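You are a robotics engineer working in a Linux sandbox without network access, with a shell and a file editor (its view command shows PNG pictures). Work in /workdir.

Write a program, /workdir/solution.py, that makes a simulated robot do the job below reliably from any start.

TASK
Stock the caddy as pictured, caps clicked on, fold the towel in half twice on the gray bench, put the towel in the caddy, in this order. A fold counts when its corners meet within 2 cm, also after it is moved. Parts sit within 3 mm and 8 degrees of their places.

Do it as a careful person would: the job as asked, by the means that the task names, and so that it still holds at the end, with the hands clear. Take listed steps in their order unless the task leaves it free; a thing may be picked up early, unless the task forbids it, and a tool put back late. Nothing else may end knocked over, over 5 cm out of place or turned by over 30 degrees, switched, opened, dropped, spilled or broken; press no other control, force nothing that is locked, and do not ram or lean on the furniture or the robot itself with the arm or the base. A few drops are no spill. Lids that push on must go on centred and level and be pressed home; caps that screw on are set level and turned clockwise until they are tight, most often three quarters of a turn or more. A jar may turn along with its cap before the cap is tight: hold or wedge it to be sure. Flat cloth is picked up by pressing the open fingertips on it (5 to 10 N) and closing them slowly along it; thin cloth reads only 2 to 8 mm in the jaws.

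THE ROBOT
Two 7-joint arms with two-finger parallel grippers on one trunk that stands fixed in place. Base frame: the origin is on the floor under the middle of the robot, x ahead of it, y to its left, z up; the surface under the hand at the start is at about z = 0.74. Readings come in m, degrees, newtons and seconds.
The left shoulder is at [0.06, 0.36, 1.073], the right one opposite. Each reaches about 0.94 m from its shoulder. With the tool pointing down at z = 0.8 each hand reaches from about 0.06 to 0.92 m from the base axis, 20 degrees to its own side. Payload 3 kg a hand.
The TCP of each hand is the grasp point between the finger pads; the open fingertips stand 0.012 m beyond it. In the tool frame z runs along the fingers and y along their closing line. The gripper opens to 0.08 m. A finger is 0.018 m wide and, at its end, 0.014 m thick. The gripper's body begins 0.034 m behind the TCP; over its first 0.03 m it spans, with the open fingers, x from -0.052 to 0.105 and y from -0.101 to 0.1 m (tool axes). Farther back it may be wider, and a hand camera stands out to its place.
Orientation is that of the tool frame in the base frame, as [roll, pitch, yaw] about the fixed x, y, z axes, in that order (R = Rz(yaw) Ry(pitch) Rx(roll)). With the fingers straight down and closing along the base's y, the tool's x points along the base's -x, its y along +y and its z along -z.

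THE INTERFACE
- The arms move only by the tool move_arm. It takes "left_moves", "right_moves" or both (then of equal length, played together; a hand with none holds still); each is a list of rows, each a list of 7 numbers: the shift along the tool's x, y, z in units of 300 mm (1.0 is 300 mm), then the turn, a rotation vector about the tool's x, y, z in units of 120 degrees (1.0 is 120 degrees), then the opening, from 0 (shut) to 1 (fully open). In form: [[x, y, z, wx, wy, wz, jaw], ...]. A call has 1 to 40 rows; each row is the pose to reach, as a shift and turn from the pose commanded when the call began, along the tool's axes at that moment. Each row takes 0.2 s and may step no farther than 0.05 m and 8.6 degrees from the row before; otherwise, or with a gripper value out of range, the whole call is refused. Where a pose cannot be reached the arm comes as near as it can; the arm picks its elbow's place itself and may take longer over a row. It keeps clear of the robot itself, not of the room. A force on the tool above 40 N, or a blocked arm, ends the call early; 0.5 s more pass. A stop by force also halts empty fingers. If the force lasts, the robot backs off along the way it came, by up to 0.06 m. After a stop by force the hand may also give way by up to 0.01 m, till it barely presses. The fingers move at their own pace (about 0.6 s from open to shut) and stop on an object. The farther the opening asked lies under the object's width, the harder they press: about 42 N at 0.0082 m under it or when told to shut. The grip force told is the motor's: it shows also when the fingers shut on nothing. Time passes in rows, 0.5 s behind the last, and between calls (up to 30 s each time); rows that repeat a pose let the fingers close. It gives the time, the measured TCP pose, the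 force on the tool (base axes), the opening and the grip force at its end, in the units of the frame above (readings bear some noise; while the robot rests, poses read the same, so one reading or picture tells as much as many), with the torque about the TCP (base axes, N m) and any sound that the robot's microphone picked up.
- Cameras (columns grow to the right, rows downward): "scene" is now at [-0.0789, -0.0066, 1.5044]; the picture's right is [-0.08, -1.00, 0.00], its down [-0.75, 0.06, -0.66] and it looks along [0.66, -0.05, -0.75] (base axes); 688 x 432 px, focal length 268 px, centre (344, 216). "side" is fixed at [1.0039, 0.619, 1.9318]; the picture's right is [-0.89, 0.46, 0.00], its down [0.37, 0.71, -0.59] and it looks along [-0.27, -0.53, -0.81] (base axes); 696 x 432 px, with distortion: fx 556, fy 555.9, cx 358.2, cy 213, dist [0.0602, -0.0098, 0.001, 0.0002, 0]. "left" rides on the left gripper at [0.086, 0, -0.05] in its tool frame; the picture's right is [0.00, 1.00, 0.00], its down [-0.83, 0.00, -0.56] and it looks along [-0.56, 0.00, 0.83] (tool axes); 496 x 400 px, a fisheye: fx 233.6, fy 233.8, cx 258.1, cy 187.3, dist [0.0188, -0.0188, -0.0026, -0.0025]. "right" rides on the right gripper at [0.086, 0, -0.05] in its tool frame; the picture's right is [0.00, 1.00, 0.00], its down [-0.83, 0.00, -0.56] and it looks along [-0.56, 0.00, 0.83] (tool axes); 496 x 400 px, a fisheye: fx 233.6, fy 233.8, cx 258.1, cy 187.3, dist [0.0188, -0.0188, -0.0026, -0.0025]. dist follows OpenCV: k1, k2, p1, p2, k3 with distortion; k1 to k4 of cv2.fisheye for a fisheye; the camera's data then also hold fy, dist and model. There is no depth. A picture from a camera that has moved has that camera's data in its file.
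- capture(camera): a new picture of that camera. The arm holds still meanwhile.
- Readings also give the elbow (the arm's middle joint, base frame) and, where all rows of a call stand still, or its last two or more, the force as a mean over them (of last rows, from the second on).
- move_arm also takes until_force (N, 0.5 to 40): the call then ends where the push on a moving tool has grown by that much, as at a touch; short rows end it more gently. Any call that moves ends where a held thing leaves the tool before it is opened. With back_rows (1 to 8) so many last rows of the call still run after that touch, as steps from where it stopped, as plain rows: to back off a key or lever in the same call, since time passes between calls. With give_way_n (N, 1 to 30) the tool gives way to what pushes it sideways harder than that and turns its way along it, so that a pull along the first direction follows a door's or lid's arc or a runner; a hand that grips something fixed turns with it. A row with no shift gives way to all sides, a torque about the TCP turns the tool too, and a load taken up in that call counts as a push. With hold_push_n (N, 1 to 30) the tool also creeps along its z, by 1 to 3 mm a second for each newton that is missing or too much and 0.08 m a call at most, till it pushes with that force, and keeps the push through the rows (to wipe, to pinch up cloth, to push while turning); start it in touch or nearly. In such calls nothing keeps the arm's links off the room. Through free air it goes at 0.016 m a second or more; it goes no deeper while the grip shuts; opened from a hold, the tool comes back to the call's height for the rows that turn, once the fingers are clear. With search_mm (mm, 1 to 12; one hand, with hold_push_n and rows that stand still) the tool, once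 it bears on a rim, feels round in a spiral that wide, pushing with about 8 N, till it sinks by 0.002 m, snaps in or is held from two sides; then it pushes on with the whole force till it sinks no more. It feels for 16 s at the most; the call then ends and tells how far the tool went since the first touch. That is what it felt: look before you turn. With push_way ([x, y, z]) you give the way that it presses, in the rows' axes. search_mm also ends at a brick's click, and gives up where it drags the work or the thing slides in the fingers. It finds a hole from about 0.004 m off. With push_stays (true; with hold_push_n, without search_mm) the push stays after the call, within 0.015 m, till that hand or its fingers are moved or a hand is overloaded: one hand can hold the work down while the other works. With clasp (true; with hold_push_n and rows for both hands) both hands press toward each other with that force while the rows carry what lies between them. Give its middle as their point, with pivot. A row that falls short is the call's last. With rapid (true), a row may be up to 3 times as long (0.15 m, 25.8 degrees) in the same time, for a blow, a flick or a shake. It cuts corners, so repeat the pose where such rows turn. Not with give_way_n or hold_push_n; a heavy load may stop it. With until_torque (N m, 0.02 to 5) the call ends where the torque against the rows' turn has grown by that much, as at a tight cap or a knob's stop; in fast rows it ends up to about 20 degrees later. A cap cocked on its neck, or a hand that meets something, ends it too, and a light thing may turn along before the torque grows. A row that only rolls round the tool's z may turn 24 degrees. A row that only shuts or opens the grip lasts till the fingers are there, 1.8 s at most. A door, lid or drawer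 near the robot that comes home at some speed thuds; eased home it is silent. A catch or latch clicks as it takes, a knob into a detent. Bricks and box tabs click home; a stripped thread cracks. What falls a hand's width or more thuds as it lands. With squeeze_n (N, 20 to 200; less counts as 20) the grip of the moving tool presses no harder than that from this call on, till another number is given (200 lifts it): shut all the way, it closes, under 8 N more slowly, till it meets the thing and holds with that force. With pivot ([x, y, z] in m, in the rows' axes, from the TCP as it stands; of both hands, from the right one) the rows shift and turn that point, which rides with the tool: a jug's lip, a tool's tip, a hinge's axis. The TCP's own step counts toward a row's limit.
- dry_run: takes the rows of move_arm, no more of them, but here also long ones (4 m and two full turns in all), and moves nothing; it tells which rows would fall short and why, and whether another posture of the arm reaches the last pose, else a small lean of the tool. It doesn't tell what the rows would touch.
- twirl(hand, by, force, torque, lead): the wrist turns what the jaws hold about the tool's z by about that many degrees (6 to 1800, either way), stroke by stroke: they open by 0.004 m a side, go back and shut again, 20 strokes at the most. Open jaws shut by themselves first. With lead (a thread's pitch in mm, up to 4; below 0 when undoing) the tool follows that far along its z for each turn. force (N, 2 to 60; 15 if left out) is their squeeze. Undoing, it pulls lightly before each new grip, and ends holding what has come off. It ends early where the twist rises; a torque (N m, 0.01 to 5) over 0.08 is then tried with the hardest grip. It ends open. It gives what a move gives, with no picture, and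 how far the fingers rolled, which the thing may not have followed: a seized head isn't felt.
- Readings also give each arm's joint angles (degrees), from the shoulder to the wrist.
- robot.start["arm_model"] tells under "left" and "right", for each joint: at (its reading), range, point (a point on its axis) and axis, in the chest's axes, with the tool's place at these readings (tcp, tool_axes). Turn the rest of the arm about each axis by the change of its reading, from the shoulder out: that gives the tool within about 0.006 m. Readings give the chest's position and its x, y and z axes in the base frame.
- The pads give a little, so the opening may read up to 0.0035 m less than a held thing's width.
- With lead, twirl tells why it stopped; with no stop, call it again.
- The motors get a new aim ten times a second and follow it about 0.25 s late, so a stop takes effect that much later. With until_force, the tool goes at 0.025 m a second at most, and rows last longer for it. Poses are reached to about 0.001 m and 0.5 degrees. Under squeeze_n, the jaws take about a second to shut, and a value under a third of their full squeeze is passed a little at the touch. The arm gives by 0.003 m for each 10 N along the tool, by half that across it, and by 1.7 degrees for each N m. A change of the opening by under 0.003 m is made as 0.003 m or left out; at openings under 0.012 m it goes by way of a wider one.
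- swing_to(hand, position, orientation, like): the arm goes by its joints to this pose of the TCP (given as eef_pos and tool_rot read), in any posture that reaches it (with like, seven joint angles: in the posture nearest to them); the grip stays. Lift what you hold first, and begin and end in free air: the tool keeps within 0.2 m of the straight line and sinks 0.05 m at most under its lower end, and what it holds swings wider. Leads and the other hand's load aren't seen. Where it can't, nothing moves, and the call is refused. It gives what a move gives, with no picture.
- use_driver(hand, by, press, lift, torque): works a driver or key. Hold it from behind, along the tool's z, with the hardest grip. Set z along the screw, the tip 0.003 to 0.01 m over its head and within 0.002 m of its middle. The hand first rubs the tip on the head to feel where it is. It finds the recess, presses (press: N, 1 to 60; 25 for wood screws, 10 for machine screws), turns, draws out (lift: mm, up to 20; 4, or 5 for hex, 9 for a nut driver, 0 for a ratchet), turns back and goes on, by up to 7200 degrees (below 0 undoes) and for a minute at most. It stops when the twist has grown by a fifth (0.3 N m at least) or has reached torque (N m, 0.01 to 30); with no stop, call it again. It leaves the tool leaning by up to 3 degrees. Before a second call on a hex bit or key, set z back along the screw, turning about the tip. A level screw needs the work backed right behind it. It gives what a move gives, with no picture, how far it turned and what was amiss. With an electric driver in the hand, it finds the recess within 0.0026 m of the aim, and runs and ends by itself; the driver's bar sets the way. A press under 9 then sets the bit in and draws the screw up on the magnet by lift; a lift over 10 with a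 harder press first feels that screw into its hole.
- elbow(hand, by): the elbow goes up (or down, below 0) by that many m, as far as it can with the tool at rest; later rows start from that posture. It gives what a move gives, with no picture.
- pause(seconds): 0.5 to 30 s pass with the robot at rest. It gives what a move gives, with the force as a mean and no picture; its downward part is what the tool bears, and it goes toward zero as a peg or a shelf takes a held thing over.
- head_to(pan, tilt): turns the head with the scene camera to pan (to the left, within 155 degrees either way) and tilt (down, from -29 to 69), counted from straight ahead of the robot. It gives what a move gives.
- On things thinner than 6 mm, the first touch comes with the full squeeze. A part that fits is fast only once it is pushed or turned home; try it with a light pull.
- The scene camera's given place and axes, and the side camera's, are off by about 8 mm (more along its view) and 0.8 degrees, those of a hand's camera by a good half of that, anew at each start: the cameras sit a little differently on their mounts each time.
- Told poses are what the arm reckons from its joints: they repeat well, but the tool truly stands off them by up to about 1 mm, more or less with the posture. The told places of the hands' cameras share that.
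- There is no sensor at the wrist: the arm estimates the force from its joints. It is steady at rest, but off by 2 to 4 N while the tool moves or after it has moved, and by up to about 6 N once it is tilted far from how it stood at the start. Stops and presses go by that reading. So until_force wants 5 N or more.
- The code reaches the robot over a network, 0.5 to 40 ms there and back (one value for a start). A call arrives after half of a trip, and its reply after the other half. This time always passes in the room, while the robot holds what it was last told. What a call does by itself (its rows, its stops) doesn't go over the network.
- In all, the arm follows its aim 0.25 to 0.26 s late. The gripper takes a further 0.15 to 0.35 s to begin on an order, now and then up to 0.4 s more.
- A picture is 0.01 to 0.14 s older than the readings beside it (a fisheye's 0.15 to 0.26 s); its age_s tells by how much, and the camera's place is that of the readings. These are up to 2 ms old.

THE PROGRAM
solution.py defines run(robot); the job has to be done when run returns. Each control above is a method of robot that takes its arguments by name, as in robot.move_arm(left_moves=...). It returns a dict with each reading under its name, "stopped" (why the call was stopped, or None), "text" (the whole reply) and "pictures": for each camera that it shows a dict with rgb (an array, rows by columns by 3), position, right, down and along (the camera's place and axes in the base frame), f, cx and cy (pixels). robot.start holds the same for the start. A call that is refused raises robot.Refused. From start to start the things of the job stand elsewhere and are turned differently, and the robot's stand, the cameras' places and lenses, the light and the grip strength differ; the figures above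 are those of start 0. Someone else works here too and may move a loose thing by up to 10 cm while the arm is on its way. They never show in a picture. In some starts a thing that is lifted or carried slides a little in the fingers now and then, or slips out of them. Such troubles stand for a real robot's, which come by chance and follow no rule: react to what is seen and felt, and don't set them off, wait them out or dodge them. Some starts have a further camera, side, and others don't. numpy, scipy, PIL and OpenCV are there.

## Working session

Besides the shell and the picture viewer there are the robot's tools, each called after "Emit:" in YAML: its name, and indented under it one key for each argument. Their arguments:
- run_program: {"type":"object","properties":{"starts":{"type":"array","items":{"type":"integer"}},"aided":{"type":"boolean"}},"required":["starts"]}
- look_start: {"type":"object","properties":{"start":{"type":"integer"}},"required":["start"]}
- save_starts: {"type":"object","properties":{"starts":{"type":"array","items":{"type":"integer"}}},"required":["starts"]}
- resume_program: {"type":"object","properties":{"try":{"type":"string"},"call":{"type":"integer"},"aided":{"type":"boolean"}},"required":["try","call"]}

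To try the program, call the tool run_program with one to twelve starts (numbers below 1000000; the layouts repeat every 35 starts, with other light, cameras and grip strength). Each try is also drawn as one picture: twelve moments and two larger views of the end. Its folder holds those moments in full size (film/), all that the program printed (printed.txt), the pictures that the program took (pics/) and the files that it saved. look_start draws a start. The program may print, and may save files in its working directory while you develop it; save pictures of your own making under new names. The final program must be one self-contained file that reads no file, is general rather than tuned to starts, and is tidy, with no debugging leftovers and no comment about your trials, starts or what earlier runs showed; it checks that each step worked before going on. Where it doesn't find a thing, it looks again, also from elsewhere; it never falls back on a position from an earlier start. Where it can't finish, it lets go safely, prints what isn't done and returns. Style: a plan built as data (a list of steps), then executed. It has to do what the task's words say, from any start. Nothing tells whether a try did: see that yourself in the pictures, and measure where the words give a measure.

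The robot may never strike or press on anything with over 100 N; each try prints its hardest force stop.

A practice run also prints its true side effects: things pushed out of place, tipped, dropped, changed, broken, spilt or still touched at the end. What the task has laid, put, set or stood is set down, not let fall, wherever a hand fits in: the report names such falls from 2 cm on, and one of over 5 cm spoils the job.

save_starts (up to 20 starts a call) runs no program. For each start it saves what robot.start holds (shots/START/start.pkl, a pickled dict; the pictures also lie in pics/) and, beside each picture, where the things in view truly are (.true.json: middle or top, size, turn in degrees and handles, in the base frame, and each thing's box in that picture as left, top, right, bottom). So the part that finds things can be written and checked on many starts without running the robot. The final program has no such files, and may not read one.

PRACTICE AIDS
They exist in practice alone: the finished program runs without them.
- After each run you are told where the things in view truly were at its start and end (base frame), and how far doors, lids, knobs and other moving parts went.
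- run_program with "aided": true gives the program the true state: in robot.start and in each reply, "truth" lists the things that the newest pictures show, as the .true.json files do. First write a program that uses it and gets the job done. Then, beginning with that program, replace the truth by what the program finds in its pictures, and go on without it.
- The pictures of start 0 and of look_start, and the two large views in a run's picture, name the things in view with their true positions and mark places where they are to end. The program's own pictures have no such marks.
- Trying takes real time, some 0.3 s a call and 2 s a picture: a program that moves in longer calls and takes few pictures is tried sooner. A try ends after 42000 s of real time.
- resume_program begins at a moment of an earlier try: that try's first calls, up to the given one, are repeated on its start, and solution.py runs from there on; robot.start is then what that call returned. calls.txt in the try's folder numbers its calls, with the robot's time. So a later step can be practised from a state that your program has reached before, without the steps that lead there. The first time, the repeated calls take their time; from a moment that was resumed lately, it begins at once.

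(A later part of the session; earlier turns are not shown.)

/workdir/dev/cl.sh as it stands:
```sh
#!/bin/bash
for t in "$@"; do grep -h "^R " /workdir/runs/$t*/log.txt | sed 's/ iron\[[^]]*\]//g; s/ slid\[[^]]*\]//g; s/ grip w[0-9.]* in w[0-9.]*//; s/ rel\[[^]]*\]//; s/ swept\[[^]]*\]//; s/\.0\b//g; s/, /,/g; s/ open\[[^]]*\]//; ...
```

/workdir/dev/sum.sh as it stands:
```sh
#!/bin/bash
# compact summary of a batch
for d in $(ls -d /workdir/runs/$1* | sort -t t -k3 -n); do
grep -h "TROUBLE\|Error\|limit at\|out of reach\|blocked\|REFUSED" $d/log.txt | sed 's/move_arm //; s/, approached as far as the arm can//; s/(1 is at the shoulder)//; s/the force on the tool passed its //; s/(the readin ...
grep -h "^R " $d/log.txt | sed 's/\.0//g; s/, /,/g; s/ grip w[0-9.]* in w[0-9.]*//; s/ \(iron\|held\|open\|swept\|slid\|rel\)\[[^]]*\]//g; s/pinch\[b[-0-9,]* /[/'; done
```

Emit:
run_program:
  starts: [1088,1154,1120,1149,1150,1133,1128,1142,1153,1121,1145,1146]
  aided: true

```text
start 1088: the program ran to its end; ended at 881 s after 496 calls; force stops 0; side effects: none; picture: runs/068_start1088/film.png
truly, at the start (base frame, m): polish bottle middle [0.682, 0.291, 0.758], turned -155.0 degrees; cleaner bottle middle [0.809, 0.161, 0.758], turned -90.0 degrees; red buffing block middle [0.664, 0.16, 0.782], turned -169.0 degrees; blue buffing block middle [0.645, 0.097, 0.782], turned 153.0 degrees; black bottle cap middle [0.7, 0.056, 0.748], turned -60.0 degrees; black bottle cap middle [0.568, 0.202, 0.76], turned 64.0 degrees; towel middle [0.667, -0.171, 0.741], its own corners [[0.493, 0.009, 0.741], [0.492, -0.333, 0.741], [0.833, -0.343, 0.741], [0.834, 0.0, 0.741]], 100% lying open; gray bench top [0.847, -0.17, 0.74], turned 90.0 degrees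; caddy top [0.681, -0.5, 0.746], turned -90.0 degrees; care goods board middle [0.627, 0.15, 0.746], turned -90.0 degrees; caddy middle [0.652, -0.5, 0.752], turned -90.0 degrees; towel tub middle [0.82, 0.362, 0.77], turned -89.0 degrees
truly, at the end (base frame, m): polish bottle middle [0.53, -0.413, 0.789], turned -90.0 degrees; cleaner bottle middle [0.53, -0.471, 0.789], turned -90.0 degrees; red buffing block middle [0.529, -0.529, 0.776], turned -90.0 degrees; blue buffing block middle [0.53, -0.588, 0.776], turned 90.0 degrees; black bottle cap middle [0.53, -0.471, 0.83], turned -109.0 degrees; black bottle cap middle [0.53, -0.413, 0.83], turned 78.0 degrees; towel middle [0.678, -0.502, 0.751], its own corners [[0.597, -0.427, 0.76], [0.598, -0.419, 0.747], [0.599, -0.414, 0.748], [0.602, -0.421, 0.751]], 27% lying open; gray bench top [0.847, -0.17, 0.74], turned 90.0 degrees; caddy top [0.681, -0.5, 0.746], turned -90.0 degrees; caddy middle [0.652, -0.5, 0.752], turned -90.0 degrees
cap the polish bottle: the first cap is not in the grip
Done.

start 1154: the program ran to its end; ended at 822 s after 455 calls; force stops 0; side effects: none; picture: runs/068_start1154/film.png
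truly, at the start (base frame, m): polish bottle middle [0.711, 0.197, 0.795], turned 30.0 degrees; cleaner bottle middle [0.682, 0.001, 0.759], turned -9.0 degrees; red buffing block middle [0.618, 0.129, 0.782], turned 85.0 degrees; blue buffing block middle [0.612, 0.011, 0.754], turned -177.0 degrees; black bottle cap middle [0.693, 0.133, 0.76], turned 55.0 degrees; black bottle cap middle [0.521, 0.273, 0.748], turned -79.0 degrees; towel middle [0.667, -0.17, 0.741], its own corners [[0.494, 0.01, 0.741], [0.492, -0.333, 0.741], [0.833, -0.343, 0.741], [0.834, 0.001, 0.741]], 100% lying open; gray bench top [0.847, -0.17, 0.74], turned 90.0 degrees; caddy top [0.681, -0.5, 0.746], turned -90.0 degrees; caddy middle [0.652, -0.5, 0.752], turned -90.0 degrees
truly, at the end (base frame, m): polish bottle middle [0.53, -0.411, 0.789], turned -89.0 degrees; cleaner bottle middle [0.529, -0.469, 0.789], turned -88.0 degrees; red buffing block middle [0.53, -0.53, 0.776], turned 90.0 degrees; blue buffing block middle [0.529, -0.588, 0.776], turned -90.0 degrees; black bottle cap middle [0.53, -0.411, 0.83], turned -88.0 degrees; black bottle cap middle [0.529, -0.469, 0.83], turned -22.0 degrees; towel middle [0.681, -0.498, 0.751], its own corners [[0.599, -0.427, 0.761], [0.599, -0.42, 0.747], [0.601, -0.414, 0.748], [0.599, -0.415, 0.751]], 28% lying open; gray bench top [0.847, -0.17, 0.74], turned 90.0 degrees; caddy top [0.681, -0.5, 0.746], turned -90.0 degrees; caddy middle [0.652, -0.5, 0.752], turned -90.0 degrees
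stock the blue block: the blue block is not in the grip
Done.

start 1120: the program ran to its end; ended at 853 s after 478 calls; force stops 0; side effects: none; picture: runs/068_start1120/film.png
truly, at the start (base frame, m): polish bottle middle [0.801, 0.242, 0.758], turned -72.0 degrees; cleaner bottle middle [0.61, 0.131, 0.795], turned 74.0 degrees; red buffing block middle [0.546, 0.137, 0.782], turned -149.0 degrees; blue buffing block middle [0.618, 0.181, 0.782], turned 1.0 degrees; black bottle cap middle [0.671, 0.319, 0.748], turned -152.0 degrees; black bottle cap middle [0.509, 0.285, 0.76], turned 79.0 degrees; towel middle [0.667, -0.121, 0.741], its own corners [[0.493, 0.059, 0.741], [0.492, -0.283, 0.741], [0.833, -0.293, 0.741], [0.834, 0.05, 0.741]], 100% lying open; gray bench top [0.847, -0.12, 0.74], turned 90.0 degrees; caddy top [0.681, -0.45, 0.746], turned -90.0 degrees; care goods board middle [0.602, 0.206, 0.746], turned -98.0 degrees; caddy middle [0.652, -0.45, 0.752], turned -90.0 degrees; towel tub middle [0.761, 0.4, 0.77], turned -94.0 degrees
truly, at the end (base frame, m): polish bottle middle [0.528, -0.361, 0.789], turned -90.0 degrees; cleaner bottle middle [0.528, -0.42, 0.789], turned -91.0 degrees; red buffing block middle [0.528, -0.48, 0.776], turned -90.0 degrees; blue buffing block middle [0.529, -0.537, 0.776], turned 90.0 degrees; black bottle cap middle [0.528, -0.42, 0.83], turned 10.0 degrees; black bottle cap middle [0.528, -0.361, 0.83], turned 17.0 degrees; towel middle [0.68, -0.452, 0.751], its own corners [[0.603, -0.378, 0.762], [0.598, -0.375, 0.747], [0.6, -0.367, 0.748], [0.605, -0.366, 0.751]], 26% lying open; gray bench top [0.847, -0.12, 0.74], turned 90.0 degrees; caddy top [0.681, -0.45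, 0.746], turned -90.0 degrees; caddy middle [0.652, -0.45, 0.752], turned -90.0 degrees; care kit leaflet middle [1.014, -0.225, 0.873], turned -90.0 degrees
stock the polish bottle: the polish bottle is not in the grip
cap the polish bottle: the first cap is not in the grip
Done.

start 1149: the program ran to its end; ended at 809 s after 459 calls; force stops 0; side effects: none; picture: runs/068_start1149/film.png
truly, at the start (base frame, m): polish bottle middle [0.689, 0.29, 0.795], turned -119.0 degrees; cleaner bottle middle [0.53, 0.093, 0.759], turned 3.0 degrees; red buffing block middle [0.797, 0.329, 0.76], turned -94.0 degrees; blue buffing block middle [0.531, 0.269, 0.782], turned -130.0 degrees; black bottle cap middle [0.529, 0.323, 0.76], turned -172.0 degrees; black bottle cap middle [0.68, 0.19, 0.76], turned -102.0 degrees; towel middle [0.667, -0.07, 0.741], its own corners [[0.493, 0.109, 0.741], [0.492, -0.233, 0.741], [0.833, -0.243, 0.741], [0.834, 0.101, 0.741]], 100% lying open; gray bench top [0.847, -0.07, 0.74], turned 90.0 degrees; caddy top [0.681, -0.4, 0.746], turned -90.0 degrees; care goods board middle [0.63, 0.262, 0.746], turned -86.0 degrees; caddy middle [0.652, -0.4, 0.752], turned -90.0 degrees; towel tub middle [0.921, 0.402, 0.77], turned -108.0 degrees
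truly, at the end (base frame, m): polish bottle middle [0.53, -0.311, 0.789], turned -90.0 degrees; cleaner bottle middle [0.529, -0.369, 0.789], turned -88.0 degrees; red buffing block middle [0.529, -0.43, 0.776], turned -90.0 degrees; blue buffing block middle [0.53, -0.488, 0.776], turned -90.0 degrees; black bottle cap middle [0.529, -0.369, 0.83], turned 166.0 degrees; black bottle cap middle [0.53, -0.311, 0.83], turned 149.0 degrees; towel middle [0.682, -0.402, 0.751], its own corners [[0.596, -0.327, 0.76], [0.601, -0.331, 0.747], [0.601, -0.322, 0.748], [0.601, -0.319, 0.751]], 27% lying open; gray bench top [0.847, -0.07, 0.74], turned 90.0 degrees; caddy top [0.681, -0.4, 0.746], turned -90.0 degrees; caddy middle [0.652, -0.4, 0.752], turned -90.0 degrees; care kit leaflet middle [1.022, -0.18, 0.873], turned -108.0 degrees
stock the red block: the red block is not in the grip
Done.

start 1150: the program ran to its end; ended at 823 s after 451 calls; force stops 0; side effects: none; picture: runs/068_start1150/film.png
truly, at the start (base frame, m): polish bottle middle [0.417, 0.252, 0.795], turned 153.0 degrees; cleaner bottle middle [0.603, 0.097, 0.759], turned 4.0 degrees; red buffing block middle [0.533, 0.208, 0.782], turned 168.0 degrees; blue buffing block middle [0.55, 0.32, 0.782], turned -158.0 degrees; black bottle cap middle [0.411, 0.142, 0.748], turned 169.0 degrees; black bottle cap middle [0.399, 0.345, 0.748], turned -92.0 degrees; towel middle [0.517, -0.07, 0.741], its own corners [[0.343, 0.109, 0.741], [0.341, -0.235, 0.741], [0.683, -0.243, 0.741], [0.683, 0.1, 0.741]], 100% lying open; gray bench top [0.697, -0.07, 0.74], turned 90.0 degrees; caddy top [0.531, -0.4, 0.746], turned -90.0 degrees; caddy middle [0.502, -0.4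, 0.752], turned -90.0 degrees; care goods board middle [0.485, 0.253, 0.746], turned -89.0 degrees; towel tub middle [0.684, 0.446, 0.77], turned -100.0 degrees; care kit leaflet middle [0.846, -0.158, 0.873], turned -71.0 degrees
truly, at the end (base frame, m): polish bottle middle [0.379, -0.311, 0.789], turned -90.0 degrees; cleaner bottle middle [0.38, -0.369, 0.789], turned -90.0 degrees; red buffing block middle [0.379, -0.43, 0.776], turned 89.0 degrees; blue buffing block middle [0.38, -0.487, 0.776], turned -90.0 degrees; black bottle cap middle [0.379, -0.311, 0.83], turned 180.0 degrees; black bottle cap middle [0.38, -0.369, 0.83], turned 176.0 degrees; towel middle [0.528, -0.4, 0.75], its own corners [[0.449, -0.32, 0.76], [0.448, -0.313, 0.747], [0.452, -0.312, 0.748], [0.462, -0.317, 0.751]], 27% lying open; gray bench top [0.697, -0.07, 0.74], turned 90.0 degrees; caddy top [0.531, -0.4, 0.746], turned -90.0 degrees; caddy middle [0.502, -0.4, 0.752], turned -90.0 degrees; care goods board middle [0.485, 0.253, 0.746], turned -89.0 degrees; care kit leaflet middle [0.846, -0.158, 0.873], turned -71.0 degrees; towel tub middle [0.684, 0.446, 0.77], turned -100.0 degrees
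stock the polish bottle: the polish bottle is not in the grip
fold it in half again: stopped in row 7 (left hand): the arm was blocked (arm near the other arm); the commanded pose is now the measured one
Done.

start 1133: the program ran to its end; ended at 766 s after 421 calls; force stops 0; side effects: none; picture: runs/068_start1133/film.png
truly, at the start (base frame, m): polish bottle middle [0.513, 0.22, 0.795], turned -97.0 degrees; cleaner bottle middle [0.474, 0.136, 0.795], turned 110.0 degrees; red buffing block middle [0.479, 0.306, 0.752], turned 144.0 degrees; blue buffing block middle [0.397, 0.137, 0.782], turned 156.0 degrees; black bottle cap middle [0.435, 0.202, 0.76], turned 160.0 degrees; black bottle cap middle [0.328, 0.145, 0.76], turned 169.0 degrees; towel middle [0.467, -0.121, 0.741], its own corners [[0.293, 0.059, 0.741], [0.292, -0.283, 0.741], [0.633, -0.293, 0.741], [0.634, 0.05, 0.741]], 100% lying open; gray bench top [0.647, -0.12, 0.74], turned 90.0 degrees; caddy top [0.481, -0.45, 0.746], turned -90.0 degrees; caddy middle [0.452, -0.45, 0.752], turned -90.0 degrees; care goods board middle [0.428, 0.19, 0.746], turned -97.0 degrees; care kit leaflet middle [0.791, -0.201, 0.873], turned -93.0 degrees; towel tub middle [0.619, 0.384, 0.77], turned -98.0 degrees
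truly, at the end (base frame, m): polish bottle middle [0.328, -0.362, 0.789], turned -87.0 degrees; cleaner bottle middle [0.33, -0.42, 0.789], turned -91.0 degrees; red buffing block middle [0.33, -0.48, 0.776], turned -90.0 degrees; blue buffing block middle [0.33, -0.539, 0.776], turned 90.0 degrees; black bottle cap middle [0.328, -0.362, 0.83], turned 65.0 degrees; black bottle cap middle [0.33, -0.42, 0.83], turned -11.0 degrees; towel middle [0.482, -0.45, 0.751], its own corners [[0.4, -0.37, 0.757], [0.407, -0.368, 0.747], [0.409, -0.362, 0.747], [0.407, -0.364, 0.752]], 27% lying open; gray bench top [0.647, -0.12, 0.74], turned 90.0 degrees; caddy top [0.481, -0.45, 0.746], turned -90.0 degrees; caddy middle [0.452, -0.45, 0.752], turned -90.0 degrees; towel tub middle [0.619, 0.384, 0.77], turned -98.0 degrees; care kit leaflet middle [0.791, -0.201, 0.873], turned -93.0 degrees; care goods board middle [0.428, 0.19, 0.746], turned -97.0 degrees
cap the polish bottle: the first cap is not in the grip
fold it in half again: stopped in row 7 (left hand): the arm was blocked (arm near the other arm); the commanded pose is now the measured one
Done.

start 1128: the program ran to its end; ended at 891 s after 522 calls; force stops 0; side effects: none; picture: runs/068_start1128/film.png
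truly, at the start (base frame, m): polish bottle middle [0.58, 0.21, 0.758], turned 78.0 degrees; cleaner bottle middle [0.448, 0.199, 0.795], turned 134.0 degrees; red buffing block middle [0.399, 0.144, 0.782], turned -96.0 degrees; blue buffing block middle [0.599, 0.135, 0.76], turned 23.0 degrees; black bottle cap middle [0.308, 0.129, 0.76], turned 24.0 degrees; black bottle cap middle [0.353, 0.243, 0.748], turned -16.0 degrees; towel middle [0.467, -0.17, 0.741], its own corners [[0.293, 0.009, 0.741], [0.292, -0.333, 0.741], [0.633, -0.343, 0.741], [0.634, 0.001, 0.741]], 100% lying open; gray bench top [0.647, -0.17, 0.74], turned 90.0 degrees; caddy top [0.481, -0.5, 0.746], turned -90.0 degrees; caddy middle [0.452, -0.5, 0.752], turned -90.0 degrees; towel tub middle [0.723, 0.293, 0.77], turned -99.0 degrees; care kit leaflet middle [0.81, -0.101, 0.873], turned -72.0 degrees; care goods board middle [0.418, 0.155, 0.746], turned -82.0 degrees
truly, at the end (base frame, m): polish bottle middle [0.328, -0.412, 0.789], turned -93.0 degrees; cleaner bottle middle [0.329, -0.47, 0.789], turned -89.0 degrees; red buffing block middle [0.329, -0.53, 0.776], turned -90.0 degrees; blue buffing block middle [0.329, -0.588, 0.776], turned 90.0 degrees; black bottle cap middle [0.328, -0.412, 0.83], turned -120.0 degrees; black bottle cap middle [0.329, -0.47, 0.83], turned -138.0 degrees; towel middle [0.481, -0.499, 0.751], its own corners [[0.4, -0.422, 0.759], [0.403, -0.418, 0.747], [0.403, -0.413, 0.749], [0.405, -0.417, 0.751]], 27% lying open; gray bench top [0.647, -0.17, 0.74], turned 90.0 degrees; caddy top [0.481, -0.5, 0.746], turned -90.0 degrees; caddy middle [0.452, -0.5, 0.752], turned -90.0 degrees
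stock the polish bottle: the polish bottle is not in the grip
stock the polish bottle: the polish bottle is not in the grip
Done.

start 1142: the program ran to its end; ended at 554 s after 413 calls; force stops 0; side effects: none; picture: runs/068_start1142/film.png
truly, at the start (base frame, m): polish bottle middle [0.315, 0.101, 0.795], turned 27.0 degrees; cleaner bottle middle [0.509, 0.025, 0.795], turned -60.0 degrees; red buffing block middle [0.319, -0.018, 0.782], turned -61.0 degrees; blue buffing block middle [0.407, -0.075, 0.753], turned 34.0 degrees; black bottle cap middle [0.431, -0.032, 0.748], turned -163.0 degrees; black bottle cap middle [0.453, 0.016, 0.76], turned -100.0 degrees; towel middle [0.467, -0.27, 0.741], its own corners [[0.295, -0.09, 0.741], [0.292, -0.433, 0.741], [0.633, -0.443, 0.741], [0.634, -0.099, 0.741]], 100% lying open; gray bench top [0.647, -0.27, 0.74], turned 90.0 degrees; caddy top [0.481, -0.6, 0.746], turned -90.0 degrees; care goods board middle [0.393, 0.058, 0.746], turned -84.0 degrees; caddy middle [0.452, -0.6, 0.752], turned -90.0 degrees; towel tub middle [0.669, 0.213, 0.77], turned -99.0 degrees; care kit leaflet middle [0.841, -0.276, 0.873], turned -82.0 degrees
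truly, at the end (base frame, m): polish bottle middle [0.329, -0.513, 0.789], turned -90.0 degrees; cleaner bottle middle [0.329, -0.571, 0.789], turned -90.0 degrees; red buffing block middle [0.33, -0.629, 0.776], turned -90.0 degrees; blue buffing block middle [0.329, -0.687, 0.776], turned 90.0 degrees; black bottle cap middle [0.329, -0.571, 0.83], turned 69.0 degrees; black bottle cap middle [0.329, -0.513, 0.83], turned 166.0 degrees; towel middle [0.413, -0.241, 0.745], its own corners [[0.422, -0.319, 0.763], [0.348, -0.361, 0.741], [0.339, -0.366, 0.742], [0.4, -0.323, 0.746]], 34% lying open; gray bench top [0.647, -0.27, 0.74], turned 90.0 degrees; caddy top [0.481, -0.6, 0.746], turned -90.0 degrees; care goods board middle [0.393, 0.058, 0.746], turned -84.0 degrees; caddy middle [0.452, -0.6, 0.752], turned -90.0 degrees
fold it in half again: the hands fall short
fold it in half again: the towel does not lie folded in half
fold it in half again: the towel does not lie folded in half
fold it in half again: the towel does not lie folded in half
Not done: fold it in half again, find the caddy again, slide the towel next to the caddy, stroke it flat, line it up with the caddy, draw it into the caddy, lay it flat in the bay

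start 1153: the program ran to its end; ended at 759 s after 393 calls; force stops 2, the hardest at 46 N; side effects: none; picture: runs/068_start1153/film.png
truly, at the start (base frame, m): polish bottle middle [0.624, 0.256, 0.758], turned -86.0 degrees; cleaner bottle middle [0.551, 0.19, 0.795], turned -6.0 degrees; red buffing block middle [0.392, 0.281, 0.782], turned 66.0 degrees; blue buffing block middle [0.459, 0.187, 0.782], turned 35.0 degrees; black bottle cap middle [0.323, 0.325, 0.76], turned -134.0 degrees; black bottle cap middle [0.503, 0.253, 0.76], turned 178.0 degrees; towel middle [0.467, -0.07, 0.741], its own corners [[0.293, 0.109, 0.741], [0.292, -0.233, 0.741], [0.633, -0.243, 0.741], [0.634, 0.101, 0.741]], 100% lying open; gray bench top [0.647, -0.07, 0.74], turned 90.0 degrees; caddy top [0.481, -0.4, 0.746], turned -90.0 degrees; care goods board middle [0.429, 0.254, 0.746], turned -87.0 degrees; care kit leaflet middle [0.79, -0.052, 0.873], turned -79.0 degrees; towel tub middle [0.56, 0.431, 0.77], turned -92.0 degrees; caddy middle [0.452, -0.4, 0.752], turned -90.0 degrees
truly, at the end (base frame, m): polish bottle middle [0.33, -0.311, 0.789], turned -88.0 degrees; cleaner bottle middle [0.329, -0.369, 0.789], turned -90.0 degrees; red buffing block middle [0.329, -0.429, 0.776], turned 90.0 degrees; blue buffing block middle [0.329, -0.488, 0.776], turned -90.0 degrees; black bottle cap middle [0.329, -0.369, 0.83], turned 116.0 degrees; black bottle cap middle [0.33, -0.311, 0.83], turned -174.0 degrees; towel middle [0.479, -0.403, 0.75], its own corners [[0.399, -0.324, 0.758], [0.396, -0.32, 0.748], [0.401, -0.318, 0.748], [0.405, -0.32, 0.751]], 27% lying open; gray bench top [0.647, -0.07, 0.74], turned 90.0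 degrees; caddy top [0.481, -0.4, 0.746], turned -90.0 degrees; caddy middle [0.452, -0.4, 0.752], turned -90.0 degrees; towel tub middle [0.56, 0.431, 0.77], turned -92.0 degrees; care goods board middle [0.429, 0.254, 0.746], turned -87.0 degrees
Done.

start 1121: the program ran to its end; ended at 683 s after 368 calls; force stops 0; side effects: none; picture: runs/068_start1121/film.png
truly, at the start (base frame, m): polish bottle middle [0.592, 0.138, 0.795], turned 46.0 degrees; cleaner bottle middle [0.669, 0.043, 0.758], turned 89.0 degrees; red buffing block middle [0.495, -0.033, 0.753], turned -175.0 degrees; blue buffing block middle [0.418, -0.041, 0.754], turned -171.0 degrees; black bottle cap middle [0.343, 0.1, 0.748], turned 22.0 degrees; black bottle cap middle [0.503, 0.06, 0.76], turned 71.0 degrees; towel middle [0.517, -0.221, 0.741], its own corners [[0.344, -0.043, 0.741], [0.342, -0.383, 0.741], [0.683, -0.393, 0.741], [0.684, -0.049, 0.741]], 100% lying open; gray bench top [0.697, -0.22, 0.74], turned 90.0 degrees; caddy top [0.531, -0.55, 0.746], turned -90.0 degrees; care goods board middle [0.477, 0.1, 0.746], turned -90.0 degrees; caddy middle [0.502, -0.55, 0.752], turned -90.0 degrees
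truly, at the end (base frame, m): polish bottle middle [0.38, -0.461, 0.789], turned -92.0 degrees; cleaner bottle middle [0.38, -0.52, 0.789], turned -89.0 degrees; red buffing block middle [0.38, -0.58, 0.776], turned -90.0 degrees; blue buffing block middle [0.38, -0.637, 0.776], turned -90.0 degrees; black bottle cap middle [0.38, -0.52, 0.83], turned -134.0 degrees; black bottle cap middle [0.38, -0.461, 0.83], turned -28.0 degrees; towel middle [0.529, -0.552, 0.751], its own corners [[0.455, -0.472, 0.758], [0.446, -0.471, 0.747], [0.451, -0.464, 0.748], [0.457, -0.466, 0.75]], 27% lying open; gray bench top [0.697, -0.22, 0.74], turned 90.0 degrees; caddy top [0.531, -0.55, 0.746], turned -90.0 degrees; caddy middle [0.502, -0.55, 0.752], turned -90.0 degrees; care kit leaflet middle [0.884, -0.354, 0.873], turned -69.0 degrees
Done.

start 1145: the program ran to its end; ended at 632 s after 348 calls; force stops 0; side effects: none; picture: runs/068_start1145/film.png
truly, at the start (base frame, m): polish bottle middle [0.607, 0.09, 0.795], turned -90.0 degrees; cleaner bottle middle [0.565, 0.026, 0.795], turned -80.0 degrees; red buffing block middle [0.487, 0.123, 0.782], turned -176.0 degrees; blue buffing block middle [0.45, 0.03, 0.782], turned 157.0 degrees; black bottle cap middle [0.395, 0.028, 0.754], turned 76.0 degrees; black bottle cap middle [0.599, 0.17, 0.748], turned 3.0 degrees; towel middle [0.567, -0.27, 0.741], its own corners [[0.393, -0.091, 0.741], [0.392, -0.433, 0.741], [0.733, -0.443, 0.741], [0.734, -0.099, 0.741]], 100% lying open; gray bench top [0.747, -0.27, 0.74], turned 90.0 degrees; caddy top [0.581, -0.6, 0.746], turned -90.0 degrees; care goods board middle [0.527, 0.05, 0.746], turned -90.0 degrees; caddy middle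 [0.552, -0.6, 0.752], turned -90.0 degrees; towel tub middle [0.799, 0.186, 0.77], turned -102.0 degrees
truly, at the end (base frame, m): polish bottle middle [0.43, -0.512, 0.789], turned -91.0 degrees; cleaner bottle middle [0.429, -0.57, 0.789], turned -90.0 degrees; red buffing block middle [0.43, -0.63, 0.776], turned 90.0 degrees; blue buffing block middle [0.429, -0.687, 0.776], turned 90.0 degrees; black bottle cap middle [0.429, -0.57, 0.83], turned -103.0 degrees; black bottle cap middle [0.43, -0.512, 0.83], turned -118.0 degrees; towel middle [0.58, -0.602, 0.751], its own corners [[0.505, -0.52, 0.758], [0.497, -0.52, 0.747], [0.5, -0.515, 0.748], [0.511, -0.518, 0.751]], 28% lying open; gray bench top [0.747, -0.27, 0.74], turned 90.0 degrees; caddy top [0.581, -0.6, 0.746], turned -90.0 degrees; caddy middle [0.552, -0.6, 0.752], turned -90.0 degrees
Done.

start 1146: the program ran to its end; ended at 679 s after 368 calls; force stops 0; side effects: none; picture: runs/068_start1146/film.png
truly, at the start (base frame, m): polish bottle middle [0.627, 0.08, 0.795], turned -104.0 degrees; cleaner bottle middle [0.459, 0.068, 0.795], turned 175.0 degrees; red buffing block middle [0.561, 0.128, 0.782], turned 100.0 degrees; blue buffing block middle [0.449, -0.031, 0.753], turned -163.0 degrees; black bottle cap middle [0.595, 0.022, 0.76], turned -41.0 degrees; black bottle cap middle [0.389, 0.118, 0.753], turned 79.0 degrees; towel middle [0.567, -0.22, 0.741], its own corners [[0.394, -0.042, 0.741], [0.392, -0.383, 0.741], [0.733, -0.393, 0.741], [0.734, -0.049, 0.741]], 100% lying open; gray bench top [0.747, -0.22, 0.74], turned 90.0 degrees; caddy top [0.581, -0.55, 0.746], turned -90.0 degrees; caddy middle [0.552, -0.55, 0.752], turned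 -90.0 degrees; care goods board middle [0.527, 0.1, 0.746], turned -90.0 degrees
truly, at the end (base frame, m): polish bottle middle [0.43, -0.462, 0.789], turned -91.0 degrees; cleaner bottle middle [0.429, -0.519, 0.789], turned -89.0 degrees; red buffing block middle [0.43, -0.581, 0.776], turned 89.0 degrees; blue buffing block middle [0.429, -0.637, 0.776], turned -90.0 degrees; black bottle cap middle [0.43, -0.462, 0.83], turned -164.0 degrees; black bottle cap middle [0.429, -0.519, 0.83], turned 120.0 degrees; towel middle [0.582, -0.552, 0.751], its own corners [[0.499, -0.477, 0.762], [0.499, -0.482, 0.747], [0.501, -0.473, 0.748], [0.502, -0.466, 0.751]], 27% lying open; gray bench top [0.747, -0.22, 0.74], turned 90.0 degrees; caddy top [0.581, -0.55, 0.746], turned -90.0 degrees; caddy middle [0.552, -0.55, 0.752], turned -90.0 degrees
Done.
```

```bash
cd /workdir && bash dev/cl.sh 068; bash dev/sum.sh 068 | grep -v "^R " ; cat dev/tr.py; grep -n "" runs/068_start1142/log.txt | tail -30 | cut -c1-260
```

```text
R 1088 strip[-70,80]@20 f1[-9,0 -10,3] [b2,2 w4.7,4.3] creep-5 b-4,3 b-4,3 flap[-2,8 -9,4 -10,3 z13,4 M16] END[8,1 2,-4 -5,-1 z13,4 M18]
R 1120 strip[-70,20]@25 f1[-9,1 -11,4] [b3,1 w4.8,3.9] creep-5 b-4,2 b-4,2 flap[-5,4 -13,-1 -10,5 z13,4 M14] END[3,-5 -9,-7 -8,-2 z15,4 M18]
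R 1121 strip[-40,80]@20 f1[-11,0 -9,-1] [b4,4 w6.4,4.8] creep-4 b-1,5 b-1,5 flap[-6,-0 -14,-2 -11,-2 z11,3 M14] END[1,-9 -5,-11 -7,-5 z11,3 M14]
R 1128 strip[-40,80]@30 f1[-7,-2 -9,4] [b3,2 w7.4,3.8] creep-3 b-2,3 b-2,3 flap[-6,8 -11,6 -8,4 z12,3 M16] END[4,3 -1,-2 -5,0 z12,4 M14]
R 1133 strip[-20,100]@-5 f1[-9,-1 -11,4] [b5,3 w10,4.1] creep-5 b-4,3 b-4,2 flap[-5,12 -13,6 -10,4 z10,5 M16] END[2,7 -4,0 -6,-2 z10,5 M16]
R 1142 strip[-10,60]@25 f1[-9,-2 -9,0] [b4,4 w6.6,3.9] creep-3 b-1,4
R 1145 strip[-60,100]@15 f1[-9,-0 -11,-2] [b5,4 w7.6,6.4] creep-6 b-5,3 b-5,3 flap[-8,1 -14,-2 -11,-2 z10,4 M15] END[-0,-8 -2,-14 -5,-3 z11,4 M15]
R 1146 strip[-20,120]@-5 f1[-8,1 -11,4] [b2,4 w8.3,3.9] creep-6 b-6,4 b-6,4 flap[-11,9 -17,5 -9,4 z13,4 M19] END[-5,0 -16,-3 -9,-2 z15,4 M17]
R 1149 strip[-50,40]@10 f1[-9,3 -10,4] [b6,4 w8.5,4.8] creep-4 b-3,5 b-3,6 flap[-10,3 -13,0 -10,4 z12,4 M16] END[-4,5 -12,-0 -9,-0 z13,4 M14]
R 1150 strip[-70,60]@35 f1[-7,-1 -8,-1] [b4,4 w7.8,11.6] creep-4 b-3,6 b-4,7 flap[1,6 -5,-4 -7,0 z13,5 M16] END[7,-1 4,-14 -1,-4 z13,4 M16]
R 1153 strip[-50,40]@20 f1[-9,0 -10,-1] [b5,-0 w10.5,4.1] creep-5 b-4,0 b-4,0 flap[-8,3 -11,-1 -10,0 z13,4 M16] END[4,-3 0,-9 -2,-5 z10,3 M12]
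R 1154 strip[-70,80]@20 f1[-10,1 -11,3] [b4,3 w10.9,4.3] creep-8 b-7,2 b-7,2 flap[-1,10 -10,8 -11,4 z11,3 M15] END[7,0 -5,-0 -6,-2 z14,4 M18]
#201 t352 TROUBLE cap the polish bottle: the first cap is not in the grip
#62 t100 TROUBLE stock the polish bottle: the polish bottle is not in the grip
#188 t321 TROUBLE cap the polish bottle: the first cap is not in the grip
  #62 t108 left hand out of reach: row 24 (row 24: joint 2, 7 at its end ; short by 0.001 m and 4.0 degrees)
  #64 REFUSED swing_to it found no way there; nothing moved
  #67 t113 left hand out of reach: row 9 (row 9: joint 2, 7 at its end ; short by 0.006 m and 8.0 degrees)
  #70 t123 the left forearm leant on something, up to 181 N | stopped in row 7 (left hand): the arm was blocked
#72 t124 TROUBLE stock the polish bottle: the polish bottle is not in the grip
#137 t238 TROUBLE stock the polish bottle: the polish bottle is not in the grip
#107 t185 TROUBLE cap the polish bottle: the first cap is not in the grip
  #317 t568 stopped in row 7 (left hand): the arm was blocked (arm near the other arm)
#317 t568 TROUBLE fold it in half again: stopped in row 7 (left hand): the arm was blocked (arm near the other arm); the commanded
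  #368 t481 left hand out of reach: row 15 (row 15: the arm would meet the other arm; short by 0.006 m and 0.0 degrees)
  #369 t482 left hand out of reach: row 1 (row 1: the arm would meet the other arm; short by 0.013 m and 0.0 degrees)
  #372 t485 left hand out of reach: row 1 (row 1: the arm would meet the other arm; short by 0.014 m and 0.0 degrees)
#372 t485 TROUBLE fold it in half again: the hands fall short
#397 t535 TROUBLE fold it in half again: the towel does not lie folded in half
#403 t545 TROUBLE fold it in half again: the towel does not lie folded in half
#237 t399 TROUBLE stock the red block: the red block is not in the grip
#53 t82 TROUBLE stock the polish bottle: the polish bottle is not in the grip
  #345 t616 stopped in row 7 (left hand): the arm was blocked (arm near the other arm)
#345 t616 TROUBLE fold it in half again: stopped in row 7 (left hand): the arm was blocked (arm near the other arm); the commanded
  #346 t618 left hand out of reach: row 6 (row 6: the arm would meet the other arm; short by 0.024 m and 0.0 degrees)
  #347 t619 left hand out of reach: row 1 (row 1: the arm would meet the other arm; short by 0.01 m and 0.0 degrees)
  #348 t620 left hand out of reach: row 1 (row 1: the arm would meet the other arm; short by 0.01 m and 0.0 degrees)
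  #121 t212 stopped in row 13 (right hand): limit at 46 N 
  #249 t460 stopped in row 12 (right hand): limit at 40 N 
#260 t449 TROUBLE stock the blue block: the blue block is not in the grip
import sys,pickle,numpy as np,glob
np.set_printoptions(precision=4,suppress=True,linewidth=220)
run=glob.glob('/workdir/runs/%s*start%s'%tuple(sys.argv[1].split('/')))[0]
C=pickle.load(open(run+'/calls.pkl','rb')); a,b=map(int,sys.argv[2:4]); name=sys.argv[4] if len(sys.argv)>4 else None
for i,(n,kw,r) in enumerate(C):
    if not a<=i<=b: continue
    if not isinstance(r,dict): print(i,n,r); continue
    hs=[h for h in('left','right') if h+'_moves' in kw]
    o={k:v for k,v in kw.items() if not k.endswith('moves')}
    s=''
    for h in hs: s+=' %s n%d %s %s F%s w%.4f g%.0f'%(h[0],len(kw[h+'_moves']),r[h+'_eef_pos'],r[h+'_tool_rot'],r[h+'_force'],r[h+'_gripper_width'],r[h+'_gripper_force'])
    if n=='capture' and name: s+=' '.join(str((t['centre'],t['yaw'],t['tilt'])) for t in r.get('truth') or [] if name in t['name'] and 'centre' in t and 'yaw' in t)
    print(i,'t%.1f'%r.get('time',0),n if n!='move_arm' else '',o or '',s.replace(', ',','),(r.get('stopped') or '')[:70])
71:    #219 grip g0.03 d[-1.9,0.5,0.2] 4.5° guess e[-0.7,-0.4,0.0] t0/1 w 0.0242
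72:    #219 follow_caddy q0.87 d[-0.3,0.3,-0.1] 0.2° caddy e[-0.5,-1.1,1.2] t0/0
73:    #222 grip g-0.02 d[-1.7,0.1,-0.0] 2.9° guess e[-0.5,-1.4,-0.8] t1/1 w 0.0242
74:    #222 insert q0.68 d[0.4,0.0,-0.0] 0.2° caddy e[-0.1,-1.1,1.2] t0/0
75:  #224 t376 move_arm stopped in row 6 (right hand): TOUCH; 
76:  #226 t378 move_arm stopped in row 5 (right hand): TOUCH; 
77:  #228 t382 move_arm stopped in row 12 (right hand): TOUCH; 
78:#228 t382 PROBES 3 push 0 True high -0.8
79:#230 t385   let go
80:    #233 follow_caddy q0.85 d[0.3,-0.6,0.1] 0.1° caddy e[0.2,-1.8,1.2] t0/0
81:    #233 check_seat q0.65 d[-0.5,2.0,0.0] 0.0° blue block e[-0.1,-1.0,0.3] t0/0
82:#239 t397   towel [340.5, 341.5, 338.3, 339.9] misfit 11 dir -2 -1,1 -2,0 -1,-2 1,-1
83:  #345 t420 move_arm stopped in row 7 (left hand): TOUCH; 
84:  #346 t422 move_arm stopped in row 6 (right hand): TOUCH; 
85:#359 t457   towel [348.5, 166.5, 341.9, 167.6] misfit 12 dir 25 -0,1 -4,-1
86:  #365 t471 move_arm stopped in row 10 (left hand): TOUCH; 
87:  #366 t474 move_arm stopped in row 11 (right hand): TOUCH; 
88:  #368 t481 move_arm left hand out of reach, approached as far as the arm can: row 15 (row 15: the arm would meet the other arm; short by 0.006 m and 0.0 degrees)
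89:  #369 t482 move_arm left hand out of reach, approached as far as the arm can: row 1 (row 1: the arm would meet the other arm; short by 0.013 m and 0.0 degrees)
90:  #372 t485 move_arm left hand out of reach, approached as far as the arm can: row 1 (row 1: the arm would meet the other arm; short by 0.014 m and 0.0 degrees)
91:#372 t485 TROUBLE fold it in half again: the hands fall short
92:#397 t535   towel [203.1, 174.0, 211.9, 167.7] misfit 40 dir 24 1,1
93:#397 t535 TROUBLE fold it in half again: the towel does not lie folded in half
94:#403 t545   towel [203.9, 174.2, 211.4, 167.4] misfit 39 dir 24 0,1
95:#403 t545 TROUBLE fold it in half again: the towel does not lie folded in half
96:#409 t554   towel [202.7, 174.7, 211.6, 166.8] misfit 40 dir 24 0,1
97:#409 t554 TROUBLE fold it in half again: the towel does not lie folded in half
98:#409 t554 TROUBLE Not done: fold it in half again, find the caddy again, slide the towel next to the caddy, stroke it flat, line it up with the caddy, draw it into the caddy, lay it flat in the bay
99:R 1142 strip[-10.0, 60.0]@25 f1[-9,-2 -9,0] pinch[b4,4 w6.6,3.9] creep-3 mid[b-1,4 w4.7,3.5]
100:END calls 410 cpu 45
```

```bash
cd /workdir && sed -n 1,30p runs/068_start1128/log.txt | cut -c1-250; python dev/tr.py 068/1128 52 76 | cut -c1-260
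```

```text
#31 t32 SURVEY polish bottle e[1.4,0.9,0.0] t90/90±0 | cleaner bottle e[1.0,1.2,0.1] t0/0 y-0±180 | first cap e[0.3,1.3,-0.4] t0/0 | second cap e[-0.1,0.6,0.0] t0/0 | red block e[0.6,0.8,-0.6] t0/0 | blue block e[1.9,0.7,-0.2] t90/90 | caddy e[0.3,-0
#31 t32 PLAN polish bottle left set_down lean 10>10 goal tilt 90 open 12 at [-9.4, 0.0, -19.6]
    #37 pick q0.76 d[-0.1,-0.7,0.2] 0.1° polish bottle e[1.3,0.2,0.2] t90/90
    #44 grip g-0.05 d[-2.2,0.3,-0.1] 2.7° guess e[-1.4,0.8,0.4] t90/90 w 0.0337
#48 t80   let go
#54 t89   around polish bottle e[0.5,-0.0,0.0] t90/90 ±0
#54 t89 PLAN polish bottle left set_down lean 15>75 goal tilt 0 open 18 at [0.0, 0.0, 4.0]
    #57 pick q0.79 d[0.2,-0.1,0.0] 0.1° polish bottle e[0.7,-0.1,0.0] t90/90
  #62 t108 move_arm left hand out of reach, approached as far as the arm can: row 24 (row 24: joint 2, 7 at its end (1 is at the shoulder); short by 0.001 m and 4.0 degrees)
  #64 REFUSED swing_to it found no way there; nothing moved
    #66 grip g-0.01 d[-0.3,0.2,1.0] 1.4° guess e[-0.2,-0.6,-0.3] t51/51 w 0.0338
  #67 t113 move_arm left hand out of reach, approached as far as the arm can: row 9 (row 9: joint 2, 7 at its end (1 is at the shoulder); short by 0.006 m and 8.0 degrees)
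  #68 t114 move_arm heard: thud | stopped in row 2 (left hand): the held thing left the tool
  #70 t123 move_arm the left forearm leant on something, up to 181 N | stopped in row 7 (left hand): the arm was blocked
#72 t124 TROUBLE stock the polish bottle: the polish bottle is not in the grip
#103 t166 SURVEY polish bottle e[0.5,2.0,0.0] t90/90±0 | cleaner bottle e[1.1,1.6,-0.3] t0/0 y-0±180 | first cap e[0.1,1.2,-0.8] t0/0 | second cap e[-0.1,0.5,0.0] t0/0 | red block e[0.7,0.6,-1.0] t0/0 | blue block e[2.1,0.6,-0.2] t90/90 | caddy e[0.4
#103 t166 PLAN polish bottle left set_down lean 45>45 goal tilt 0 open 22 at [0.0, 0.0, 12.5]
    #107 pick q0.82 d[-0.5,-2.8,0.1] 0.5° polish bottle e[0.1,-0.8,0.1] t90/90
    #114 grip g-0.03 d[0.8,0.5,0.8] 3.1° guess e[0.3,0.7,1.0] t0/0 y131 w 0.0344
#118 t205   let go
#124 t214   around polish bottle e[-0.1,0.5,-0.5] t0/0 y0 ±0
#124 t214 PLAN polish bottle right LAST lean 10>10 goal tilt 0 open 17 at [0.0, 0.0, 16.5]
    #130 pick q0.56 d[0.6,-0.6,-0.1] 0.1° polish bottle e[0.6,-0.1,-0.6] t0/0 y0
  #135 t237 move_arm stopped in row 4 (right hand): the held thing left the tool
#137 t238 TROUBLE stock the polish bottle: the polish bottle is not in the grip
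#167 t274 SURVEY polish bottle e[0.8,1.6,-0.5] t0/0 y1±180 | cleaner bottle e[1.2,1.5,-0.5] t0/0 y0±180 | first cap e[0.2,1.3,-1.0] t0/0 | second cap e[-0.1,0.6,0.0] t0/0 | red block e[0.8,0.6,-1.2] t0/0 | blue block e[2.2,0.5,-0.2] t90/90 | caddy e[
#176 t297   around polish bottle e[0.5,-0.3,-0.5] t0/0 y-0 ±0
#176 t297 PLAN polish bottle right LAST lean 10>10 goal tilt 0 open 17 at [0.0, 0.0, 16.5]
    #182 pick q0.57 d[0.7,-0.7,-0.1] 0.0° polish bottle e[1.2,-1.0,-0.6] t0/0 y-0
    #189 grip g0.03 d[-1.5,0.5,-1.1] 1.2° guess e[1.2,0.3,-0.9] t1/1 y0 w 0.0346
52 t88.0    l n17 [0.4692,0.3002,0.8858] [-179.8,14.9,-129.1] F[1.0,0.9,0.7] w0.0797 g0 
53 t89.0 pause {'seconds': 0.5}  
54 t0.0 capture {'camera': 'left'}  
55 t94.0    l n14 [0.466,0.3348,0.8549] [179.8,15.3,160.0] F[1.3,0.0,1.7] w0.0536 g0 
56 t95.0 pause {'seconds': 0.5}  
57 t0.0 capture {'camera': 'left'}  
58 t96.0    l n2 [0.4741,0.3318,0.8213] [179.9,14.9,159.5] F[0.9,0.7,1.0] w0.0536 g0 
59 t99.1  {'until_force': 9}  l n3 [0.4898,0.3268,0.7575] [-179.6,14.9,160.2] F[1.1,0.3,1.7] w0.0536 g0 
60 t100.2  {'squeeze_n': 30}  l n3 [0.4895,0.3263,0.758] [179.7,15.3,159.5] F[1.7,0.6,2.5] w0.0338 g29 
61 t101.3    l n3 [0.4893,0.3257,0.7783] [179.8,15.3,159.5] F[1.5,-0.2,0.1] w0.0338 g29 
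62 t108.2    l n39 [0.4935,0.294,0.9172] [134.9,-29.2,34.9] F[2.5,1.6,0.6] w0.0338 g29 
63 t109.4    l n3 [0.4959,0.2937,0.9702] [134.7,-29.5,35.2] F[2.7,0.4,-0.9] w0.0338 g30 
64 swing_to it found no way there; nothing moved
65 t110.4 pause {'seconds': 0.5}  
66 t0.0 capture {'camera': 'left'}  
67 t113.1    l n29 [0.4725,0.2896,0.9513] [152.2,2.5,20.8] F[0.3,1.3,0.9] w0.0338 g29 
68 t114.3    l n2 [0.4723,0.2894,0.9695] [152.2,2.5,20.8] F[-0.4,2.1,-0.8] w0.0000 g16 stopped in row 2 (left hand): the held thing left the tool; the comman
69 t120.6 swing_to {'hand': 'left', 'position': [0.43599186192205147, 0.28672098105045357, 0.97], 'like': [55.35748375478917, -97.68322878175204, -117.35193763521809, 166.8302918427802, -74.47263537382405, 23.12156535815087, -225.7746095113601], 'orientation':
70 t122.6    l n7 [0.4326,0.2885,0.834] [-179.6,-75.1,-60.4] F[1.8,0.3,0.9] w0.0000 g15 stopped in row 7 (left hand): the arm was blocked; the commanded pose 
71 t123.6 pause {'seconds': 0.5}  
72 t0.0 capture {'camera': 'left'}  
73 t125.2    l n5 [0.4318,0.2887,0.9299] [-179.8,-74.9,-60.2] F[2.5,0.3,-1.6] w0.0000 g15 
74 t135.6    l n36 [0.4282,0.1379,0.9553] [-179.9,-10.0,-179.6] F[1.0,1.3,1.3] w0.0799 g0 r n36 [0.4271,-0.2025,0.9546] [-179.9,-9.8,179.8] F[1.1,1.5,-2.2] w0.0799 g0 
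75 t136.6 pause {'seconds': 0.5}  
76 t0.0 capture {'camera': 'left'}  
```

```bash
cd /workdir && grep -n -B4 -A3 "limit at" runs/068_start1153/log.txt | cut -c1-220; python dev/tr.py 068/1153 116 125 | cut -c1-240;  python dev/tr.py 068/1153 245 252 | cut -c1-240
```

```text
19-    #116 grip g-0.01 d[-2.0,0.3,0.2] 1.1° guess e[-0.0,0.2,-0.7] t0/0 y-2 w 0.034
20-    #116 follow_caddy q0.94 d[0.1,0.2,0.1] 0.2° caddy e[-0.2,0.2,0.7] t0/0
21-    #119 grip g-0.01 d[-1.9,0.4,0.2] 1.3° guess e[-0.3,-0.1,0.0] t0/0 y-1 w 0.034
22-    #119 insert q0.94 d[0.2,0.2,0.1] 0.1° caddy e[-0.0,0.4,0.8] t0/0
23:  #121 t212 move_arm stopped in row 13 (right hand): the force on the tool passed its limit at 46 N (the readings are from after the stop)
24-#123 t214   let go
25-    #126 follow_caddy q0.89 d[-0.5,0.9,0.1] 0.2° caddy e[-0.5,1.3,0.9] t0/0
26-    #126 check_seat q0.54 d[0.5,-0.2,-0.1] 0.1° polish bottle e[-0.9,0.3,0.1] t0/0 y-1
--
74-    #244 grip g0.03 d[-2.8,-0.1,-0.5] 3.0° guess e[0.2,0.0,-0.5] t0/0 w 0.0241
75-    #244 follow_caddy q0.96 d[-0.0,1.1,-0.1] 0.1° caddy e[-0.2,0.6,1.2] t0/0
76-    #247 grip g0.00 d[-3.0,-0.3,-0.6] 3.3° guess e[0.4,-0.3,-0.1] t0/0 w 0.0241
77-    #247 insert q0.97 d[-0.1,-0.2,-0.0] 0.0° caddy e[-0.3,0.4,1.2] t0/0
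78:  #249 t460 move_arm stopped in row 12 (right hand): the force on the tool passed its limit at 40 N (the readings are from after the stop)
79-#251 t463   let go
80-    #254 follow_caddy q0.92 d[-0.0,-1.1,-0.0] 0.1° caddy e[-0.3,-0.7,1.1] t0/0
81-    #254 check_seat q0.65 d[-1.0,0.8,0.0] 0.0° blue block e[-0.7,-0.6,0.7] t0/0
116 t0.0 capture {'camera': 'right'}  
117 t206.1    r n6 [0.3284,-0.3116,0.8395] [-179.9,-14.8,-120.2] F[-1.0,1.2,0.4] w0.0340 g32 
118 t207.1 pause {'seconds': 0.5}  
119 t0.0 capture {'camera': 'right'}  
120 t208.5  {'until_force': 15}  r n2 [0.3293,-0.3109,0.8276] [-179.9,-14.9,-120.2] F[-0.5,2.8,-0.9] w0.0340 g32 
121 t211.8  {'until_force': 6}  r n13 [0.3303,-0.3109,0.8058] [-180.0,-14.9,-120.2] F[-1.2,1.6,2.9] w0.0340 g32 stopped in row 13 (right hand): the force on the tool passed its limit
122 t212.9    r n1 [0.3303,-0.3108,0.8058] [-180.0,-14.9,-120.2] F[-0.5,1.9,0.7] w0.0459 g0 
123 t214.5    r n5 [0.3305,-0.3103,0.8764] [-179.9,-14.8,-120.2] F[0.8,0.8,1.3] w0.0459 g0 
124 t219.5    r n22 [0.3255,-0.2872,0.9174] [179.9,9.9,100.2] F[-0.7,1.4,0.9] w0.0799 g0 
125 t220.5 pause {'seconds': 0.5}  
245 t454.5    r n5 [0.3293,-0.4891,0.828] [179.7,-10.0,90.2] F[-2.2,0.1,-0.4] w0.0241 g32 
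246 t455.5 pause {'seconds': 0.5}  
247 t0.0 capture {'camera': 'right'}  
248 t456.8  {'until_force': 15}  r n2 [0.3291,-0.4892,0.8166] [179.7,-9.6,90.2] F[0.2,0.3,0.8] w0.0241 g32 
249 t460.0  {'until_force': 6}  r n12 [0.3293,-0.4896,0.7945] [-179.9,-10.0,89.9] F[-0.6,2.0,-0.4] w0.0241 g32 stopped in row 12 (right hand): the force on the tool passed its limit
250 t461.1    r n1 [0.3293,-0.4896,0.7946] [-179.9,-10.0,89.9] F[-0.7,2.0,-0.2] w0.0340 g0 
251 t462.6    r n5 [0.3296,-0.49,0.864] [-179.9,-9.9,89.9] F[-0.4,1.4,0.2] w0.0340 g0 
252 t468.5    r n26 [0.3255,-0.5119,0.9056] [180.0,10.2,-100.0] F[-2.1,0.4,-1.2] w0.0796 g0 
```

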